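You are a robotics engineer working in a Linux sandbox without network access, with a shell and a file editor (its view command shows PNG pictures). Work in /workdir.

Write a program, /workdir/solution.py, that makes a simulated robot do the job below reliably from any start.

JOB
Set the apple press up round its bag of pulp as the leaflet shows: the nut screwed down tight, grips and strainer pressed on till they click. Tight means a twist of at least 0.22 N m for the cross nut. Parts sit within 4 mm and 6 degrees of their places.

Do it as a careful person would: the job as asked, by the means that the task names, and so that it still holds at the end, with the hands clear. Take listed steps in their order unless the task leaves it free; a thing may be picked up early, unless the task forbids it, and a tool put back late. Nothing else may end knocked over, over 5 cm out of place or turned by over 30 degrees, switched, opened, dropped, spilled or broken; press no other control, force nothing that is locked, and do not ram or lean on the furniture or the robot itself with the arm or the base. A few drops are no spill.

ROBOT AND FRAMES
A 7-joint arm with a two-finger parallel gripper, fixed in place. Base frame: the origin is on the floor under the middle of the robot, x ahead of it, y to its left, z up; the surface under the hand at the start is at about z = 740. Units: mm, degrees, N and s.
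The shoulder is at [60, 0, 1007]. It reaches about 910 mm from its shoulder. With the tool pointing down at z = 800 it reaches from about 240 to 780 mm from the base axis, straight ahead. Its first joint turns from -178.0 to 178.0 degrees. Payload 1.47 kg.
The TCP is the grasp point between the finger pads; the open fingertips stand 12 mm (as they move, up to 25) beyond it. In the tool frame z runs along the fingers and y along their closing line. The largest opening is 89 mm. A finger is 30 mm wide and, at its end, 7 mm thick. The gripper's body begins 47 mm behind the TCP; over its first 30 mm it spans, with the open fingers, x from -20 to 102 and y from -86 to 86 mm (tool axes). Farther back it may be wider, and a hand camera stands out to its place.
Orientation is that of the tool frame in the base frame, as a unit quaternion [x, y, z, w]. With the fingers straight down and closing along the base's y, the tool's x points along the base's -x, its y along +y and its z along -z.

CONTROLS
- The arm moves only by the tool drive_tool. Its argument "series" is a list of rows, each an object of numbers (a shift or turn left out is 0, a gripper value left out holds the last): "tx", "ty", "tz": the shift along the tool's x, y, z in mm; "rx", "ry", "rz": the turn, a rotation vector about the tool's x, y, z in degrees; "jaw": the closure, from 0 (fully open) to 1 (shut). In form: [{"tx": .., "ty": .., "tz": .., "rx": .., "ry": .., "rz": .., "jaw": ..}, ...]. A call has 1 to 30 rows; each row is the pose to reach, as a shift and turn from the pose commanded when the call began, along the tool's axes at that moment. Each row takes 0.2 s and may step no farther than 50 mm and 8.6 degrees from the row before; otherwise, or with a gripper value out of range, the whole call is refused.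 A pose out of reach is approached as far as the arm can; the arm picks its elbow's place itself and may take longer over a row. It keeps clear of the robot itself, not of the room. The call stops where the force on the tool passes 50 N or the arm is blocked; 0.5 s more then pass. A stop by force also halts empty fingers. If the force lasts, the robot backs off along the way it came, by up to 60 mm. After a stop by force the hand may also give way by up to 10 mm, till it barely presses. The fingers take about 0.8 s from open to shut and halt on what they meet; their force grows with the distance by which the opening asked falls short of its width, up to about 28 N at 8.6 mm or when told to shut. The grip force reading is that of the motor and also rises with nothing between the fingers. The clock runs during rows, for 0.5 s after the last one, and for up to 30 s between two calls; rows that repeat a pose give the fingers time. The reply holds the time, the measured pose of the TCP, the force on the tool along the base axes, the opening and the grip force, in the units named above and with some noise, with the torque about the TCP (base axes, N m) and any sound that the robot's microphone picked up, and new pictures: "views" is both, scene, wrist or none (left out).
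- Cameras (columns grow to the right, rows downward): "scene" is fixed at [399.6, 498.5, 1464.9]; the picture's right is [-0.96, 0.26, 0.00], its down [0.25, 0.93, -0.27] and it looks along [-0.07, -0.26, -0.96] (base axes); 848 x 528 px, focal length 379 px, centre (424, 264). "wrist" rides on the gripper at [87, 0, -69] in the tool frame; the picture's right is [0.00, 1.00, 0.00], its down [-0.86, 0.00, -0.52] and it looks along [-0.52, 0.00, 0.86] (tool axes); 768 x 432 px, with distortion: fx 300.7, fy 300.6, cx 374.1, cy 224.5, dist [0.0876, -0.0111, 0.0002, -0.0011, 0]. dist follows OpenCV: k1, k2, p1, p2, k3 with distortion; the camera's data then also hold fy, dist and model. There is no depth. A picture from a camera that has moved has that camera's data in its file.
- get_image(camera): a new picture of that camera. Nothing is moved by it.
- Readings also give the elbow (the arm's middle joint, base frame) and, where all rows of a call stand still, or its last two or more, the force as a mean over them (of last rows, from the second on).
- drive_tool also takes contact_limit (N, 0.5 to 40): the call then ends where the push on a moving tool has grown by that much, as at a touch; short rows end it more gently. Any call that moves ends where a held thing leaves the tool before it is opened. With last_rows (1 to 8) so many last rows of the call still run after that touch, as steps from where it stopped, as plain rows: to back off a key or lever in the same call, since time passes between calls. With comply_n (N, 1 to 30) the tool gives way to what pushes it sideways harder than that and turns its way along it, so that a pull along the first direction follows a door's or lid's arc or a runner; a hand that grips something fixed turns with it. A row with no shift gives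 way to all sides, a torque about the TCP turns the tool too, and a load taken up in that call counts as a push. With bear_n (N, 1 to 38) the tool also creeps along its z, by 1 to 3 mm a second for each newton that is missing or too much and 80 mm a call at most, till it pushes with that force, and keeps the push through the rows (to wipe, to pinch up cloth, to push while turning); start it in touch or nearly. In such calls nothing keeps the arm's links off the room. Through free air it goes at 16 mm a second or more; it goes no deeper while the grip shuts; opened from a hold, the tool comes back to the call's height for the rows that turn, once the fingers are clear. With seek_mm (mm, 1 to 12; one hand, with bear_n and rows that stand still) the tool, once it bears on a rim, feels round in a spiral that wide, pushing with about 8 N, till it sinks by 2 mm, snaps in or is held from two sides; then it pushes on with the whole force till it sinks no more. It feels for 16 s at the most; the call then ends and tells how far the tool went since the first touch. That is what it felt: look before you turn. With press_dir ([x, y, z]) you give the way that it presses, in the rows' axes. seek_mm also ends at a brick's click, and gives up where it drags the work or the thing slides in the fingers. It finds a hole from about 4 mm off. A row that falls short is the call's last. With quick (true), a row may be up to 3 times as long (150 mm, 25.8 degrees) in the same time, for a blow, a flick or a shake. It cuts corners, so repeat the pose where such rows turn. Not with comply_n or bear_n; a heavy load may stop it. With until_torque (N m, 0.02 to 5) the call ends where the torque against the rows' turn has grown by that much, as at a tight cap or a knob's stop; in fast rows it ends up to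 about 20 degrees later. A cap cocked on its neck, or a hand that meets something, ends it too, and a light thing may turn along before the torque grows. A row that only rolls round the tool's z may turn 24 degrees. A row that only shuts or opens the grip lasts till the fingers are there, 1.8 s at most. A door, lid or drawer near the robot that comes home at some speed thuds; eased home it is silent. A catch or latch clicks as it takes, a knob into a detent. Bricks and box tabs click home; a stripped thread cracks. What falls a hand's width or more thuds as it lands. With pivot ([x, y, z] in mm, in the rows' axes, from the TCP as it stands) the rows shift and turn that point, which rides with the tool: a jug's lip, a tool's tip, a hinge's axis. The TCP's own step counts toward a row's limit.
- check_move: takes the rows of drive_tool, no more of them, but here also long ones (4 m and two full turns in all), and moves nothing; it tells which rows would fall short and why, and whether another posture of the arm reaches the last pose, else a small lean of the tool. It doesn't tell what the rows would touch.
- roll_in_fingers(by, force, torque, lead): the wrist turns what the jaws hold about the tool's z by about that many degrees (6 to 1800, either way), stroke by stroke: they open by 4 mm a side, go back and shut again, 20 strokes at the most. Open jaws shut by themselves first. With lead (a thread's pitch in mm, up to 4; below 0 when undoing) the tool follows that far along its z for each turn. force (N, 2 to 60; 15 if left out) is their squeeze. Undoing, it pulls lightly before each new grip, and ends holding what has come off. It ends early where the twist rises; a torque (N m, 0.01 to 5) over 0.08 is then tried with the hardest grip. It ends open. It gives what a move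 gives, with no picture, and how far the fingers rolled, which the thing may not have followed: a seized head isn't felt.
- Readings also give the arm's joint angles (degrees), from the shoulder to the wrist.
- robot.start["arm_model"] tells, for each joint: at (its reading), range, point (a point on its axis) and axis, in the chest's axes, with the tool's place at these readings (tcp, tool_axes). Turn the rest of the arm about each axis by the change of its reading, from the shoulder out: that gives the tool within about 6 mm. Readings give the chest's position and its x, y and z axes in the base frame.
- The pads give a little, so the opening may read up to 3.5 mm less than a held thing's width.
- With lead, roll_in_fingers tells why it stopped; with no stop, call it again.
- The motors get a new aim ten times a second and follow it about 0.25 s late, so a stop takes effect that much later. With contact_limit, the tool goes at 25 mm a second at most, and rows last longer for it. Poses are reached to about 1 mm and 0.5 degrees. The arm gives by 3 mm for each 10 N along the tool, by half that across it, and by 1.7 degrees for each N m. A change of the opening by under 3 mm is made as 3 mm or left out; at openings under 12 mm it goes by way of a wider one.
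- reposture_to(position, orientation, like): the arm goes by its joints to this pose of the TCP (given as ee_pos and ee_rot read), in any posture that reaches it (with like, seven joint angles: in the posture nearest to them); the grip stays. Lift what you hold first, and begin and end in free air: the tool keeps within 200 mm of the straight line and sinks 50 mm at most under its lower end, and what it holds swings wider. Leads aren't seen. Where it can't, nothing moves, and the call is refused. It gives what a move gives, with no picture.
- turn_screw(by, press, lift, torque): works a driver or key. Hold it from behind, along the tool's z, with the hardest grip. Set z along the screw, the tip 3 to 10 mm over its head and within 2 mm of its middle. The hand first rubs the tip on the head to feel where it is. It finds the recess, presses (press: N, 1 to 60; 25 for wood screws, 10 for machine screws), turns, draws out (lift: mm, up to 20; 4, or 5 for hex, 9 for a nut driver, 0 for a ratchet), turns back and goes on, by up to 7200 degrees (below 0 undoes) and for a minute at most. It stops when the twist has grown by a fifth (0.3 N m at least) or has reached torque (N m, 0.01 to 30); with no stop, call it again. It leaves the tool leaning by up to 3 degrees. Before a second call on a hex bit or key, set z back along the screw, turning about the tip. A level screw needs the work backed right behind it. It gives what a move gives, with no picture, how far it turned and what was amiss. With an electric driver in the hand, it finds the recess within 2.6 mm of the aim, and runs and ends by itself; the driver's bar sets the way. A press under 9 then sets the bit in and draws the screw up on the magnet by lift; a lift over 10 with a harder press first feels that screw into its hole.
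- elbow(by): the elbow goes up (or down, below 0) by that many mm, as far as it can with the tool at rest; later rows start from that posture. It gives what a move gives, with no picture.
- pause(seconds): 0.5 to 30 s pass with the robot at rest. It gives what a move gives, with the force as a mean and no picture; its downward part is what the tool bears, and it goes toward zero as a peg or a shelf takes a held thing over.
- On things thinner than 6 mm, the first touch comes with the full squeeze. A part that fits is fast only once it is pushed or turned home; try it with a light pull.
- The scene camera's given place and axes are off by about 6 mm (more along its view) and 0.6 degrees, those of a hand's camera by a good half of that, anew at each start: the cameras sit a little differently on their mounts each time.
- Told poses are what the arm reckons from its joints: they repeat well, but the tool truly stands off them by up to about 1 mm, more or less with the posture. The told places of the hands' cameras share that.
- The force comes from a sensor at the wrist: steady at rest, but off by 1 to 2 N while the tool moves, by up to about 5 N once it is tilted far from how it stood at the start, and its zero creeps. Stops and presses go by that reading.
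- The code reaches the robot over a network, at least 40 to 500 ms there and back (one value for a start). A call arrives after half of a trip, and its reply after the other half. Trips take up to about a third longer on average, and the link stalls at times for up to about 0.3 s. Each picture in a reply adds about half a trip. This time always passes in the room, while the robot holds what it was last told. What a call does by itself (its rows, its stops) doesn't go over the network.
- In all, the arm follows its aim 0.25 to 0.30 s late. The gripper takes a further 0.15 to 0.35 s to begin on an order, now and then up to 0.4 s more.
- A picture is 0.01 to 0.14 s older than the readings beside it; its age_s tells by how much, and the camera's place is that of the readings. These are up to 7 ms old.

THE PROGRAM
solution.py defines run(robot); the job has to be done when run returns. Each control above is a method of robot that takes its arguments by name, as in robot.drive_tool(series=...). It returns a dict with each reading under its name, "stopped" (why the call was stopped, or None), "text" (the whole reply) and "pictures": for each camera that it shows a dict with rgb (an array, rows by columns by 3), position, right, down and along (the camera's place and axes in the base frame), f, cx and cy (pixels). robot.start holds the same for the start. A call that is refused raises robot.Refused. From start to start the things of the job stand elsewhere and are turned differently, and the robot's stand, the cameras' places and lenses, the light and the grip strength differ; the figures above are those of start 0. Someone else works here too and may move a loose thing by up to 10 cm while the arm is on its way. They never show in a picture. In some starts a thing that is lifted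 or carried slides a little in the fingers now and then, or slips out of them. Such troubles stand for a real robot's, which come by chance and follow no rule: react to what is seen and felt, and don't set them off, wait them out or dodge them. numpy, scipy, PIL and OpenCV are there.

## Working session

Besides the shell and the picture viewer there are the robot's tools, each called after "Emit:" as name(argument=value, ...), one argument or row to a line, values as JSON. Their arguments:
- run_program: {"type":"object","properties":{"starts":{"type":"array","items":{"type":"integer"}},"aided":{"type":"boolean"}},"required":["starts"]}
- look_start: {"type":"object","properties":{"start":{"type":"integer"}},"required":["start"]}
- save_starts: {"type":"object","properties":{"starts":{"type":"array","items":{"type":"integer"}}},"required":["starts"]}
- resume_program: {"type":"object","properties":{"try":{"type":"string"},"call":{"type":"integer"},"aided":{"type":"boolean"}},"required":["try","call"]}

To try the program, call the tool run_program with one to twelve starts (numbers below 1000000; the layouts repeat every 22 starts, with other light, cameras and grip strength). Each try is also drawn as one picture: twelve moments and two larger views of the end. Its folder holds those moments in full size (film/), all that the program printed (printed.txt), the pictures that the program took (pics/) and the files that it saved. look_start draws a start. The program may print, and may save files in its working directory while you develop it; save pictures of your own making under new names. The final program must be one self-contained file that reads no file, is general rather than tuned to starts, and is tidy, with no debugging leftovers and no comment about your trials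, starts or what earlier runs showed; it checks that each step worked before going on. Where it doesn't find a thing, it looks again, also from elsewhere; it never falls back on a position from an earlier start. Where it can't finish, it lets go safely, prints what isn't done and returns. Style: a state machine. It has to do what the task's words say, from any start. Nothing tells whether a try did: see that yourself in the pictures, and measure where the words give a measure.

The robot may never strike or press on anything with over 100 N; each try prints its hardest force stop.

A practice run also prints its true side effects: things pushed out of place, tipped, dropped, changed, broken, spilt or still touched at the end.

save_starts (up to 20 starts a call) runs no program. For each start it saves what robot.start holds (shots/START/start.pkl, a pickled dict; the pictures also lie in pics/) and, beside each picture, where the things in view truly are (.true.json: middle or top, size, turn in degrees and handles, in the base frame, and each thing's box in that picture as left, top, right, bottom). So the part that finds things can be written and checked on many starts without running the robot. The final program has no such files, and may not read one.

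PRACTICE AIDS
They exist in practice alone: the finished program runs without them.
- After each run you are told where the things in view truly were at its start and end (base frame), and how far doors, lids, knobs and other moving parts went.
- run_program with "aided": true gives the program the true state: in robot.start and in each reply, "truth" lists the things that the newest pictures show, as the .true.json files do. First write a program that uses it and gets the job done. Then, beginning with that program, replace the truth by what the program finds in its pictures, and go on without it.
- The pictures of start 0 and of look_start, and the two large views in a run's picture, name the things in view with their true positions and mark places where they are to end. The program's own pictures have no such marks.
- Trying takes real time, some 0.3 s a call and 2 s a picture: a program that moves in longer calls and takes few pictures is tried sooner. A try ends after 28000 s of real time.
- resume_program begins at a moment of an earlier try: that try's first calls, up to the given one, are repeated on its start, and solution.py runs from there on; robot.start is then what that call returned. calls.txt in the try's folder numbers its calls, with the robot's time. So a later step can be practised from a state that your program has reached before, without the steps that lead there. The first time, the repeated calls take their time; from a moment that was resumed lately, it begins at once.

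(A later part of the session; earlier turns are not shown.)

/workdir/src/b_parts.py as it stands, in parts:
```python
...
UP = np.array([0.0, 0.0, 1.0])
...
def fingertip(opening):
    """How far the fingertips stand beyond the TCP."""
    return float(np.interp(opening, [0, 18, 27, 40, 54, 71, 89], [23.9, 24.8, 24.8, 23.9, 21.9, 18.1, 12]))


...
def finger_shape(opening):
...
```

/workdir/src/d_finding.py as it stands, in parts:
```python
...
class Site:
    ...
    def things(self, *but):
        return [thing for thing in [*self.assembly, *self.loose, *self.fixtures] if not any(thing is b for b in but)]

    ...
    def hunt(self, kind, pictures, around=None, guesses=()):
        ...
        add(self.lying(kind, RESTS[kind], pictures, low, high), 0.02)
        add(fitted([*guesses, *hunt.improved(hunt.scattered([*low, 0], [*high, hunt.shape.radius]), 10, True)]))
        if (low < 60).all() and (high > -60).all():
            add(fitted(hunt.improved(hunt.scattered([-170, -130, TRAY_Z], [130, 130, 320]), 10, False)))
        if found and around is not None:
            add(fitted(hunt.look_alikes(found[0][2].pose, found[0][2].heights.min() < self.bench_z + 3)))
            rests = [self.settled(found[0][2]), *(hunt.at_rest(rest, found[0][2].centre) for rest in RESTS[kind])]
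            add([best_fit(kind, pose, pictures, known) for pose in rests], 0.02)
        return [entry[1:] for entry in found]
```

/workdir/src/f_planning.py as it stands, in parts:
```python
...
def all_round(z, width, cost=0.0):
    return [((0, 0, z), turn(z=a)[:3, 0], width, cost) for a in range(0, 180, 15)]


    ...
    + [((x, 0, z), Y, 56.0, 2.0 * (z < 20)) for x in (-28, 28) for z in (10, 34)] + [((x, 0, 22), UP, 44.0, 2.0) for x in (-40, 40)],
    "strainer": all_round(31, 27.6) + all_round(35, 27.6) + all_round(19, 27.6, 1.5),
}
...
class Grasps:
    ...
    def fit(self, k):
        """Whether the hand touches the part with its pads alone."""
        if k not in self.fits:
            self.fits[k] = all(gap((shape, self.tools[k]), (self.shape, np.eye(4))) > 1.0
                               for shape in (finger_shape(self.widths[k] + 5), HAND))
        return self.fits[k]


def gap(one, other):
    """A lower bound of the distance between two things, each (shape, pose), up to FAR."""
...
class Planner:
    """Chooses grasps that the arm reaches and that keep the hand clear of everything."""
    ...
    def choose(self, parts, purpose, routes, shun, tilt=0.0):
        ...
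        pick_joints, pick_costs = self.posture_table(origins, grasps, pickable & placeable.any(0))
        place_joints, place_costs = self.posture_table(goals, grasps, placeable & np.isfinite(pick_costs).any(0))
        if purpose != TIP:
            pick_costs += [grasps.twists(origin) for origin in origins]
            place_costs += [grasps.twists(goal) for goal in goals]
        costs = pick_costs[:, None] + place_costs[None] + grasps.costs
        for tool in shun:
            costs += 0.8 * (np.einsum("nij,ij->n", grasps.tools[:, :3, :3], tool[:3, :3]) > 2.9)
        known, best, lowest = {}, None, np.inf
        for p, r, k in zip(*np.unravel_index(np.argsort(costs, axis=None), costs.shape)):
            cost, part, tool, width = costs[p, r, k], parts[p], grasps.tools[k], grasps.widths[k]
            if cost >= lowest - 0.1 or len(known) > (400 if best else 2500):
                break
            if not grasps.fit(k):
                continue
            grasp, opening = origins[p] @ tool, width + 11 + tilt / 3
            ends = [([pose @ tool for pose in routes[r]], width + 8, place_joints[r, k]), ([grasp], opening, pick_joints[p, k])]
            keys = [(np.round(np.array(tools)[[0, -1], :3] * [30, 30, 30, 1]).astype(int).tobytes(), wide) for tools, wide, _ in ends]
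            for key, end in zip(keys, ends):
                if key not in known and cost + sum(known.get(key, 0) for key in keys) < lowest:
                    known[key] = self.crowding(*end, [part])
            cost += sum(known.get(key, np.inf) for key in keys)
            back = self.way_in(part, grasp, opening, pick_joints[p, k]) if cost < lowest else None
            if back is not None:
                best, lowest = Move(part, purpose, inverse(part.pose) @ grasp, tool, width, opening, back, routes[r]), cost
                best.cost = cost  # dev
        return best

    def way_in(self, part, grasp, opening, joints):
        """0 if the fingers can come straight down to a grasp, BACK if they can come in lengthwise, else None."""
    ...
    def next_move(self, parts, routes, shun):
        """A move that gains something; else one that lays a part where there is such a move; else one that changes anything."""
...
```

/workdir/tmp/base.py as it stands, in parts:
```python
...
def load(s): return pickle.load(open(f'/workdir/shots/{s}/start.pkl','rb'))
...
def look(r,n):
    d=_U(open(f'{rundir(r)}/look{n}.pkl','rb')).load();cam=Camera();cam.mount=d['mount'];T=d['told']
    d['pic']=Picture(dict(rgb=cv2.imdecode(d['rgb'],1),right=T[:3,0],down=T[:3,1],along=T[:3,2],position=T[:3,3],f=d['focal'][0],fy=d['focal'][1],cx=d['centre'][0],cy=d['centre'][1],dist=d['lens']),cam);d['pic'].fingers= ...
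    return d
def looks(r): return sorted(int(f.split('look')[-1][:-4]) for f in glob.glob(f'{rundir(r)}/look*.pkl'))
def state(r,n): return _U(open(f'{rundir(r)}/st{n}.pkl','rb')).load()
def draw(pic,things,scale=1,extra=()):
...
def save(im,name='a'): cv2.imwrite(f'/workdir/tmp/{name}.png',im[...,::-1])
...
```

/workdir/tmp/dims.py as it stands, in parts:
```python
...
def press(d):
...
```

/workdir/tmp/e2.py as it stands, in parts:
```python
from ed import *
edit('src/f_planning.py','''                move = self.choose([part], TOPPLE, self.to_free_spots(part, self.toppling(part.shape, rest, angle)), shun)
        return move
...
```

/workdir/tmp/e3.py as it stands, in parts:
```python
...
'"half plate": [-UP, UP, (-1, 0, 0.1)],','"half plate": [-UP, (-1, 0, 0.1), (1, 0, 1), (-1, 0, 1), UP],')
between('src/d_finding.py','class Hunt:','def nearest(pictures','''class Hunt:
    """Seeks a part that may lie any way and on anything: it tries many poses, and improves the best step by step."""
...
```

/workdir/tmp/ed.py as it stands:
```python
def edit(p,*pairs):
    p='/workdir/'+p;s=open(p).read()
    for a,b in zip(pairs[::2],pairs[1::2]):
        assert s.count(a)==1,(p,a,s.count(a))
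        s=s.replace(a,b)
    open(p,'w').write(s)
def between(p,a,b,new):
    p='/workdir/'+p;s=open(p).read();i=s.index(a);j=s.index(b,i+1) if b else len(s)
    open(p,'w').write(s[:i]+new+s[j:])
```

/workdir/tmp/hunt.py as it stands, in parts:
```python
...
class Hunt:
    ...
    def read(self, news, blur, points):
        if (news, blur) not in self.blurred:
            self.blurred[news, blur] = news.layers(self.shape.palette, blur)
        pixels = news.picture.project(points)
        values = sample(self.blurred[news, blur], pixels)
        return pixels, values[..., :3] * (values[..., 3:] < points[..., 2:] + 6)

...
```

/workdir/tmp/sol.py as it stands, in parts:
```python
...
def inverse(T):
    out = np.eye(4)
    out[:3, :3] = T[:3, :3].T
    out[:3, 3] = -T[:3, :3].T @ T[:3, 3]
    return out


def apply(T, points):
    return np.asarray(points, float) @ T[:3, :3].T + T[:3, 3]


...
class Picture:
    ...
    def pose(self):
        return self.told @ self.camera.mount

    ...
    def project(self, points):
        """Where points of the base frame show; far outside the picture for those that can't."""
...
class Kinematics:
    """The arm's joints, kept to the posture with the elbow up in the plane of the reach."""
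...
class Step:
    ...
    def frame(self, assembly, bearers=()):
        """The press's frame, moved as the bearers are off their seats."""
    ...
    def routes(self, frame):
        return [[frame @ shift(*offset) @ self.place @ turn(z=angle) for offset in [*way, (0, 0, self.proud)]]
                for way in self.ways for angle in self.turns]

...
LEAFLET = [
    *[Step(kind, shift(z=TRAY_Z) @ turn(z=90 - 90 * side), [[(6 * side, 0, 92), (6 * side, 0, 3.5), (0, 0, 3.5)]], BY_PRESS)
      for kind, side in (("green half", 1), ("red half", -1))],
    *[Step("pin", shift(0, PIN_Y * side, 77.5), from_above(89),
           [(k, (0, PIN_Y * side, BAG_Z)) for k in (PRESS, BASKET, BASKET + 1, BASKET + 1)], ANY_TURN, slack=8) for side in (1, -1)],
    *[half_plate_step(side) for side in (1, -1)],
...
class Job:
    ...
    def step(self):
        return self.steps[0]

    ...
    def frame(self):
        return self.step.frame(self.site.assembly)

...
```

```bash
cd /workdir && cat > tmp/h1.py <<'E'
import re,glob
import numpy as np
rows=[]
for r in sorted(glob.glob('runs/03[3-8]_*')):
    try: L=open(r+'/log.txt').read().split('\n')
    except: continue
    for i,l in enumerate(L):
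        if l.startswith('   hunt'):
            kind=l[8:l.index('[')].strip();b=re.findall(r'\[([^\]]*)\]',l)
            if len(b)<4: continue
            c=np.array(b[1].split(),float);n=np.array(b[3].split(),float)
            if n[1]<0.42: continue
            nxt=next((x for x in L[i+1:i+40] if x.startswith('   seen') or 'TROUBLE' in x or x.startswith('   placed')),'')
            ad=next((x for x in L[i+1:i+8] if 'ADOPT '+kind in x and 'TRUE' in x),None);err=''
            if ad: err=round(np.linalg.norm(np.array(eval(ad.split('TRUE ')[1].split(' tilt')[0]))-c))
            rows.append((kind,n[0],n[1],n[2],n[3],c,err,nxt.strip()[:30],r[5:]))
for k in sorted({x[0] for x in rows}):
    a=sorted([x for x in rows if x[0]==k],key=lambda x:x[1]);print(k,len(a),'median',a[len(a)//2][1])
    for x in a[:5]: print('    ',*x[1:])
E
python3 tmp/h1.py
```

```text
block 26 median 980.35
     677.12 0.81 626.98 1.43 [ 508. -476.  752.]  placed 0.79 [-0.98 -0.35 0.11  038_start129
     746.92 0.75 755.55 1.58 [ 337. -177.  752.] 0 seen 0.83 [0.51 -0.36 0.08] 035_start116
     754.0 0.77 708.6 1.57 [ 348. -426.  751.] 1 seen 0.82 [-0.7 1.7 0.1] 035_start119
     797.81 0.81 731.16 1.47 [334. -60. 755.]  placed 0.73 [-0.9 0.1 0.3 -0.0 038_start126
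     819.43 0.81 803.5 1.36 [ 325. -341.  752.] 292 placed 0.84 [0.84 -0.34 0.82 0 034_start102
dish 12 median 595.67
     56.22 0.76 215.88 0.26 [196. 142. 763.]  placed 0.83 [1.1 1.3 0.3 -0.0  035_start121
     98.76 0.77 186.52 0.69 [210. 327. 763.]   034_start110
     157.32 0.79 249.09 0.82 [214. 158. 763.]  placed 0.80 [-0.16 0.59 0.34 0 035_start121
     186.23 0.73 312.18 0.92 [193. 145. 764.] 2 placed 0.83 [1.1 1.3 0.3 -0.0  035_start121
     257.88 0.79 309.02 1.14 [209. 328. 764.] 2  034_start110
green half 38 median 1804.86
     225.19 0.76 745.83 0.3 [696. 357. 784.]  TROUBLE CRASH Traceback (most  033_start103
     422.67 0.47 1790.1 0.8 [246. 384. 791.] 10 seen 0.51 [0.07 0.06 -0.09] 035_start122
     498.18 0.54 1506.84 0.94 [254. 380. 794.] 3 seen 0.51 [0.07 0.06 -0.09] 035_start122
     542.69 0.64 1628.27 0.58 [521.  -5. 863.] 1 seen 0.72 [-0.5 -1.1 -0.2] 034_start105
     629.24 0.74 1401.84 0.63 [895.  33. 787.]  seen 0.74 [1.8 -0.1 0.1] 034_start103
grip 23 median 283.08
     12.85 0.68 70.94 0.2 [417.  28. 757.]  seen 0.88 [-0.53 -0.32 0.09] 035_start116
     34.92 0.7 122.42 0.39 [402.  32. 756.]  TROUBLE no grasp fits 035_start116
     36.23 0.69 132.36 0.37 [403.  31. 759.]  seen 0.74 [-0.42 0.20 0.01] 035_start116
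     40.15 0.72 132.17 0.39 [403.  31. 757.]  TROUBLE no grasp fits 035_start116
     40.83 0.71 131.46 0.41 [403.  31. 757.]  TROUBLE no grasp fits 035_start116
half plate 22 median 1712.64
     875.95 0.86 659.72 1.53 [ 491. -270.  758.] 0 placed 0.73 [-2.6 2.4 0.0 2.0  034_start105
     1098.63 0.87 1002.3 1.25 [ 461. -256.  777.] 0 seen 0.83 [-0.21 -0.20 -0.03] 034_start105
     1174.0 0.88 814.22 1.57 [670. 258. 761.] 0 seen 0.81 [0.12 -0.47 -0.03] 034_start105
     1196.62 0.88 854.01 1.53 [671. 257. 761.] 1 seen 0.79 [0.03 0.62 0.03] 034_start105
     1281.01 0.9 876.63 1.54 [671. 256. 761.] 1 seen 0.83 [0.61 -0.02 -0.07] 034_start105
nut 12 median 451.49
     234.75 0.58 579.34 0.93 [382. 291. 755.] 1 seen 0.58 [0.41 -0.01 0.07] 035_start116
     310.15 0.64 646.94 0.91 [315. 289. 756.] 1 seen 0.61 [-0.54 0.93 -0.06] 035_start114
     322.67 0.67 885.05 0.57 [414. 227. 759.]  seen 0.61 [-0.08 0.20 0.10] 038_start125
     433.05 0.72 998.33 0.59 [ 574. -184.  759.] 2 placed 0.63 [0.65 -0.79 -0.05  035_start115
     440.09 0.67 744.47 1.13 [539.  75. 756.] 1 seen 0.68 [0.96 0.26 -0.03] 035_start123
pin 11 median 329.35
     50.98 0.66 212.73 0.32 [537. -58. 869.] 7 seen 0.48 [-0.55 0.61 0.17] 035_start116
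     121.84 0.68 217.82 1.01 [579.  11. 750.] 1 placed 0.82 [0.3 -1.4 0.1 -0.1 035_start118
     144.94 0.68 229.75 1.08 [523. 144. 745.] 1 placed 0.75 [0.1 0.5 -0.4 0.1  034_start105
     267.42 0.64 320.16 1.73 [491. 349. 746.] 0 seen 0.57 [-0.57 0.18 -0.02] 035_start116
     311.0 0.68 324.39 1.76 [148. 692. 745.] 2 seen 0.68 [0.51 0.34 -0.01] 035_start123
red half 40 median 1350.75
     0.98 0.44 23.23 0.02 [815.  -3. 813.]  TROUBLE it isn't in view 035_start122
     1.59 0.47 32.82 0.02 [341. 332. 840.]  TROUBLE it isn't in view 035_start122
     1.78 0.47 33.05 0.04 [765.  78. 807.]  TROUBLE it isn't in view 035_start122
     2.21 0.46 47.22 0.02 [ 512. -263.  875.]   034_start103
     8.8 0.45 178.84 0.02 [563.  75. 824.] 1327 placed 0.77 [1.5 0.8 0.0 -0.1  034_start108
strainer 58 median 61.26
     5.47 0.43 99.38 0.1 [ 300. -251.  798.]  seen 0.30 [0.3 1.6 0.0] 038_start129
     6.57 0.44 115.94 0.06 [ 303. -244.  808.]  seen 0.34 [0.21 0.37 -0.05] 038_start129
     6.62 0.45 92.34 0.16 [260. 533. 752.] 18 TROUBLE the arm was stopped on 035_start115
     28.45 0.48 120.94 0.84 [ 280. -206.  754.]  placed 0.81 [0.02 -0.81 -0.02  038_start129
     28.92 0.42 115.4 1.2 [ 282. -214.  757.]  seen 0.28 [-5.8 1.1 0.0] 038_start129
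thrust plate 7 median 1228.84
     1028.62 0.87 526.96 2.36 [ 602. -109.  754.] 1 placed 0.73 [0.60 -0.60 0.44 - 035_start116
     1137.06 0.87 543.95 2.57 [ 581. -261.  756.] 0 placed 0.79 [0.26 -0.14 0.32 - 035_start118
     1207.07 0.88 556.64 2.61 [ 579. -263.  756.] 1 placed 0.79 [0.24 -0.18 0.31 0 035_start118
     1228.84 0.91 552.68 2.39 [ 413. -195.  752.] 1 placed 0.77 [0.51 -0.16 0.13 0 035_start119
     1286.6 0.9 562.31 2.51 [ 528. -352.  754.] 2 seen 0.79 [0.36 0.20 -0.28] 035_start114
```

```bash
cd /workdir/tmp && cat > t20.py <<'E'
from base import *
r='038_start129';L=looks(r);rows=[]
for last in (1031,1059,1088):
    ims=[];s=state(r,last);t=[t for t in s['d']['site'].loose if t.kind=='strainer'][0];P=s['d']['site'].press.pose
    print(apply(inverse(P),t.centre),(inverse(P)@t.pose)[:3,2])
    for n in [n for n in L if n<=last][-4:]:
        pic=look(r,n)['pic'];p=pic.project(t.centre).astype(int);x0,y0=np.maximum(p-42,0)
        im=draw(pic,[tuple(t)],4)[y0*4:(y0+84)*4,x0*4:(x0+84)*4];ims.append(np.pad(im,((0,336-im.shape[0]),(0,336-im.shape[1]),(0,0))))
    rows.append(np.hstack(ims))
save(np.vstack(rows))
E
OMP_NUM_THREADS=1 python3 t20.py
```

```text
[-144.8    12.14   84.27] [ 0.1  -0.99 -0.03]
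[-147.12   13.55   83.91] [ 0.14 -0.99 -0.01]
[-146.27   12.24   81.5 ] [-0.1  -0.99  0.14]
```

View /workdir/tmp/a.png

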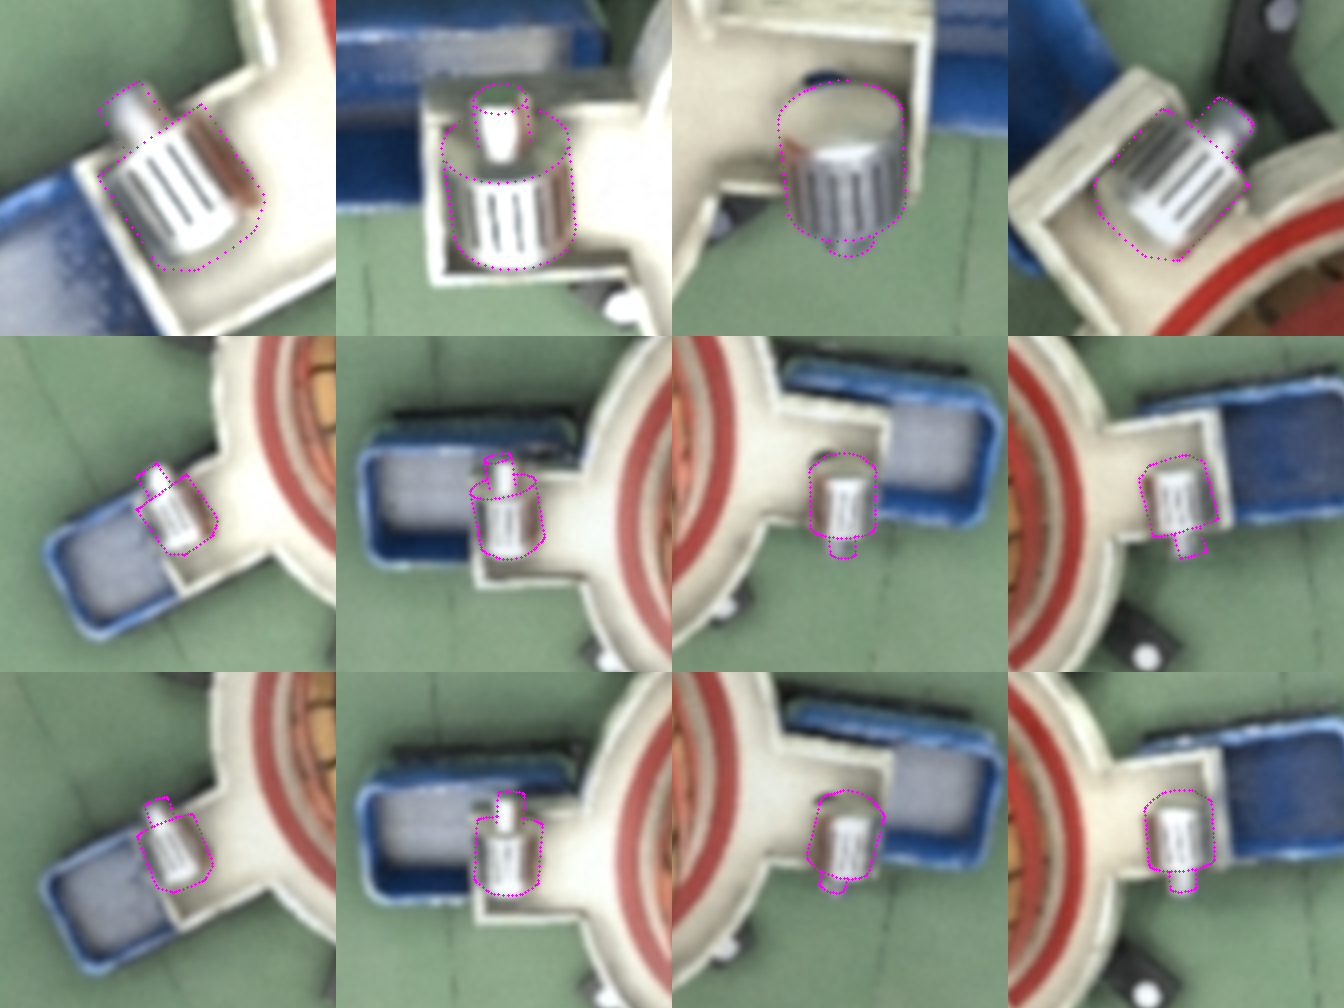

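```bash
cd /workdir/tmp && python3 - <<'E'
from ed import *
edit('src/f_planning.py','+ all_round(19, 27.6, 1.5)','+ all_round(19, 27.6, 1.5) + [((0, 0, 20.5), UP, 41.0, 1.5)]',
'''            back = self.way_in(part, grasp, opening, pick_joints[p, k]) if cost < lowest else None
''','''            takes_more = cost < lowest and any(gap((finger_shape(width), grasp), other) < 0 for other in self.site.things(part))
            back = self.way_in(part, grasp, opening, pick_joints[p, k]) if cost < lowest and not takes_more else None
''')
edit('src/d_finding.py','''        return [entry[1:] for entry in found]''','''        return [(rating - 0.08 * (score < 40), thing) for score, rating, thing in found]''')
E
cat > t17.py <<'E'
from base import *
K=Kinematics(load(19));step=LEAFLET[17]
for n in (1031,1059,1088,1119):
    s=state('038_start129',n);site=s['d']['site'];P=Planner(site,K)
    part=[t for t in site.loose if t.kind=='strainer'][0];t=time.time()
    m=P.next_move([part],step.routes(step.frame(site.assembly)),[])
    print(n,m and (m.purpose,round(getattr(m,'cost',0),2),m.width,apply(m.tool,[0,0,fingertip(m.width)]),(inverse(site.press.pose)@part.pose@m.tool)[:3,1:3].T,m.route[-1][2,2].round(2)),round(time.time()-t),flush=True)
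E
OMP_NUM_THREADS=1 timeout 560 python3 t17.py; cat tp.py
```

```text
1031 None 371
from base import *
rng=np.random.default_rng(0)
for s in map(int,sys.argv[3:]):
    site,K=true_site(s);pl=Planner(site,K);out=f'== {s} '
    while site.missing('grip'):
        t=Thing('grip',site.press.pose@shift(rng.uniform(-270,100),rng.uniform(-500,560))@turn(z=rng.uniform(0,360))@RESTS['grip'][0])
        if length((t.centre-K.shoulder)[:2])<830 and all(gap(t,o)>15 for o in site.things()) and length((t.centre-site.press.centre)[:2])>190: site.loose.append(t)
    if site.missing('nut'): site.loose.append(Thing('nut',site.press.pose@shift(-200,300)))
    for i,st in enumerate(LEAFLET[:int(sys.argv[2])]):
        if 'NONE' in out: break
        t0=time.time();frame=st.frame(site.assembly)
        if i<int(sys.argv[1]):
            p=[p for p in site.loose if p.kind==st.kind][0];p.pose=frame@st.place;p.seat=st.place;site.loose.remove(p);site.fitted.append(p);continue
        out+='|'+st.kind[:2]
        for hop in range(4):
            parts=[p for p in site.loose if p.kind==st.kind]
            m=pl.next_move(parts,st.routes(frame),[])
            if m is None:
                out+=' NONE'+str([(apply(inverse(site.press.pose),p.centre)[:2].round().tolist(),round(length((p.centre-K.shoulder)[:2])),round(wrap(bearing(p.pose[:3,2 if p.kind=='grip' else 0])-bearing(p.centre-K.shoulder)))) for p in parts]);break
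            a,b=m.part.pose@m.tool,m.route[-1]@m.tool;qa,qb=K.solve([a,b])[0]
            f=lambda T:np.copysign(np.degrees(np.arccos(min(1,-T[2,2]))),T[2,0])
            out+=f' {m.purpose[0]}{getattr(m,"cost",0):.0f}'+(f'({f(a):.0f},{f(b):.0f})' if abs(f(a))>25 and i<13 else '')
            tl=length(as_vector(inverse(m.pick)@m.tool)[3:])
            if tl>1: out+=f'<TILT{tl:.0f} r{length((m.part.centre-K.shoulder)[:2]):.0f}>'
            m.part.pose=m.route[-1]
            if m.purpose==FIT:
                m.part.pose=m.part.pose@shift(z=-st.proud)
                m.part.seat=st.seat_of(m.part,frame);site.loose.remove(m.part);site.fitted.append(m.part);break
        if time.time()-t0>15: out+=f' t{time.time()-t0:.0f}'
    print(out,flush=True)
```

```bash
cd /workdir/tmp && pkill -f t17.py; python3 - <<'E'
from ed import *
edit('src/f_planning.py','''            takes_more = cost < lowest and any(gap((finger_shape(width), grasp), other) < 0 for other in self.site.things(part))
            back = self.way_in(part, grasp, opening, pick_joints[p, k]) if cost < lowest and not takes_more else None
''','''            back = self.way_in(part, grasp, opening, pick_joints[p, k]) if cost < lowest else None
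''','''            if not grasps.fit(k):
                continue
            grasp, opening = origins[p] @ tool, width + 11 + tilt / 3
''','''            grasp, opening = origins[p] @ tool, width + 11 + tilt / 3
            if (p, k) not in sound:
                sound[p, k] = grasps.fit(k) and all(gap((finger_shape(width), grasp), other) > 0 for other in self.site.things(part))
            if not sound[p, k]:
                continue
''','''        known, best, lowest = {}, None, np.inf
''','''        known, sound, best, lowest = {}, {}, None, np.inf
''')
E
sed -i 's/for n in (1031,1059,1088,1119):/for n in map(int,sys.argv[1:]):/' t17.py
export OMP_NUM_THREADS=1; timeout 500 python3 t17.py 1031 > o0.txt & timeout 500 python3 t17.py 1088 > o1.txt; wait; cat o0.txt o1.txt
```

```text
1031 None 31
1088 ('shift it on the bench', np.float64(7.15), np.float64(41.0), array([ 8.93,  0.54, 20.5 ]), array([[ 0.1 ,  0.99, -0.14],
       [ 0.13, -0.15, -0.98]]), np.float64(0.0)) 17
```

```bash
cd /workdir; ls; cat build.sh; ls shots | tr '\n' ' '; cat tmp/tp.py; ls runs | tail -20
```

```text
__pycache__
build.sh
dev
keep
lg
pics
runs
shots
solution.py
src
start0
tmp
#!/bin/sh
# no arguments: the clean program; with extras: a development build with logs
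cd /workdir
if [ $# -eq 0 ]; then cat src/[a-z]_*.py | grep -v -e 'self\.log(' -e '# dev$' > solution.py
else cat src/[a-z]_*.py "$@" > solution.py; fi
python3 -m py_compile solution.py && wc -l solution.py
0 1 10 11 12 13 14 15 16 17 18 19 2 20 21 22 23 24 25 26 27 28 29 3 30 31 32 33 34 35 36 37 38 39 4 5 6 7 8 9 900 901 902 903 904 905 906 907 908 909 910 911 912 913 914 915 916 917 918 919 from base import *
rng=np.random.default_rng(0)
for s in map(int,sys.argv[3:]):
    site,K=true_site(s);pl=Planner(site,K);out=f'== {s} '
    while site.missing('grip'):
        t=Thing('grip',site.press.pose@shift(rng.uniform(-270,100),rng.uniform(-500,560))@turn(z=rng.uniform(0,360))@RESTS['grip'][0])
        if length((t.centre-K.shoulder)[:2])<830 and all(gap(t,o)>15 for o in site.things()) and length((t.centre-site.press.centre)[:2])>190: site.loose.append(t)
    if site.missing('nut'): site.loose.append(Thing('nut',site.press.pose@shift(-200,300)))
    for i,st in enumerate(LEAFLET[:int(sys.argv[2])]):
        if 'NONE' in out: break
        t0=time.time();frame=st.frame(site.assembly)
        if i<int(sys.argv[1]):
            p=[p for p in site.loose if p.kind==st.kind][0];p.pose=frame@st.place;p.seat=st.place;site.loose.remove(p);site.fitted.append(p);continue
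        out+='|'+st.kind[:2]
        for hop in range(4):
            parts=[p for p in site.loose if p.kind==st.kind]
            m=pl.next_move(parts,st.routes(frame),[])
            if m is None:
                out+=' NONE'+str([(apply(inverse(site.press.pose),p.centre)[:2].round().tolist(),round(length((p.centre-K.shoulder)[:2])),round(wrap(bearing(p.pose[:3,2 if p.kind=='grip' else 0])-bearing(p.centre-K.shoulder)))) for p in parts]);break
            a,b=m.part.pose@m.tool,m.route[-1]@m.tool;qa,qb=K.solve([a,b])[0]
            f=lambda T:np.copysign(np.degrees(np.arccos(min(1,-T[2,2]))),T[2,0])
            out+=f' {m.purpose[0]}{getattr(m,"cost",0):.0f}'+(f'({f(a):.0f},{f(b):.0f})' if abs(f(a))>25 and i<13 else '')
            tl=length(as_vector(inverse(m.pick)@m.tool)[3:])
            if tl>1: out+=f'<TILT{tl:.0f} r{length((m.part.centre-K.shoulder)[:2]):.0f}>'
            m.part.pose=m.route[-1]
            if m.purpose==FIT:
                m.part.pose=m.part.pose@shift(z=-st.proud)
                m.part.seat=st.seat_of(m.part,frame);site.loose.remove(m.part);site.fitted.append(m.part);break
        if time.time()-t0>15: out+=f' t{time.time()-t0:.0f}'
    print(out,flush=True)
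035_start118
035_start119
035_start120
035_start121
035_start122
035_start123
036_start117
037_start117
038_start124
038_start125
038_start126
038_start127
038_start128
038_start129
038_start130
038_start131
038_start132
038_start133
039_start129
040_start129
```

```bash
cd /workdir/tmp; (OMP_NUM_THREADS=1 timeout 550 python3 tp.py 0 18 0 1 2 3 4 5 6 7 8 9 10 > tpa.txt 2>&1 &) ; OMP_NUM_THREADS=1 timeout 550 python3 tp.py 0 18 11 12 13 14 15 16 17 18 19 20 21 > tpb.txt 2>&1; sleep 5; cat tpa.txt tpb.txt; cd ..; ./build.sh; python3 tmp/lint.py
```

```text
== 0 |gr f1|re f1|pi f1|pi f1|ha f3(30,30)|ha f3|bl f3|bl f3|bl f3|bl f4|bl f3|bl f3|th f1|nu s2 t4 f1|gr f0|gr f1|di f2|st f2
== 1 |gr f4|re f1|pi f1|pi f1|ha f3(30,30)|ha f3|bl f3|bl f3|bl f4|bl f4|bl f3|bl f3|th f1|nu t4 f1|gr f0|gr f0|di f2|st f2
== 2 |gr f1|re f1|pi f1|pi f1|ha f3|ha f3|bl f3|bl f3|bl f3|bl f4|bl f3|bl f4|th f1|nu t3 f0|gr f0|gr f1|di f2|st f2
== 3 |gr f4(40,40)|re f1|pi f1|pi f2|ha f3(30,30)|ha f3|bl f5|bl f4|bl f3|bl f3|bl f3|bl f4|th f1|nu f0|gr f0|gr f0|di f2|st f2
== 4 |gr f1|re f1|pi f1|pi f1|ha f3|ha f3|bl f3|bl f3|bl f3(30,30)|bl f4|bl f3|bl f5(-40,-40)|th f1|nu t3 f1|gr f1|gr f1|di f3|st f2
== 5 |gr f2|re f1|pi f1|pi f1|ha f3(30,30)|ha f3|bl f3|bl f3|bl f4|bl f5(40,40)|bl f3|bl f4|th f1|nu s1 t3 f0|gr f0|gr f0|di f4|st f2
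== 6 |gr f1|re f1|pi f1|pi f1|ha f3(30,30)|ha f3|bl f3|bl f3|bl f4|bl f4|bl f3|bl f4|th f1|nu t3 f1|gr f0|gr f1|di f3|st f2
== 7 |gr f1|re f1|pi f1|pi f2|ha f3(30,30)|ha f3|bl f3|bl f3|bl f3(30,30)|bl f4|bl f3|bl f4|th f1|nu s2<TILT28 r829> t3 f0|gr f0|gr f0|di f2|st f2
== 8 |gr f1|re f1|pi f1|pi f1|ha f3|ha f3|bl f3|bl f3|bl f3(30,30)|bl f3(30,30)|bl f3|bl f5|th f1|nu t3 f1|gr f0|gr f1|di f6|st f2
== 11 |gr f1|re f1|pi f1|pi f1|ha f3|ha f3|bl f3|bl f3|bl f3(30,30)|bl f4|bl f3|bl f6|th f1|nu s1 t3 f1|gr f0|gr f0|di f7|st f3
== 12 |gr f4|re f1|pi f1|pi f2|ha f3(30,30)|ha f3|bl f3|bl f3|bl f4|bl f5|bl f3|bl f5|th f1(30,30)|nu s1 t3 f0|gr f0|gr f1|di f2|st f2
== 13 |gr f1|re f1|pi f1|pi f2|ha f3(30,30)|ha f3(30,30)|bl f3|bl f3|bl f3(30,30)|bl f3(30,30)|bl f4|bl f4|th f1|nu t7 f1|gr f0|gr f0|di f2|st f2
== 14 |gr f1|re f1|pi f1|pi f1|ha f3|ha f3(30,30)|bl f3|bl f3|bl f3(30,30)|bl f4|bl f4|bl f4|th f0|nu f2|gr f0|gr f4|di f4|st f2
== 15 |gr f1|re f1|pi f1|pi f1|ha f3|ha f3|bl f3|bl f5|bl f3|bl f4|bl f3|bl f4|th f1|nu s1 t4 f1|gr f1|gr f1|di f2|st f2
== 16 |gr f1|re f1|pi f1|pi f1|ha f3(30,30)|ha f3|bl f3|bl f3|bl f3(30,30)|bl f4|bl f4|bl f7|th f1|nu t3 f0|gr f1|gr f1|di f4|st f3
== 17 |gr f1|re f1|pi f1|pi f1|ha f3|ha f3|bl f3|bl f3|bl f3|bl f4|bl f3|bl f4|th f1|nu s2 t5 f1 t16|gr f1|gr f1|di f6|st f3
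== 18 |gr f1|re f1|pi f1|pi f1|ha f3|ha f3|bl f3|bl f3|bl f3(30,30)|bl f6|bl f3|bl f3|th f1|nu t4 f1|gr f0|gr f1|di f4|st f2
== 19 |gr f1|re f6(40,40)|pi f1|pi f1|ha f3|ha f3|bl f3|bl f3|bl f3|bl f4|bl f3|bl f4|th f1|nu t4 f1|gr f0|gr f0|di f6|st f2
2548 solution.py
unused local guesses {'score'}
```

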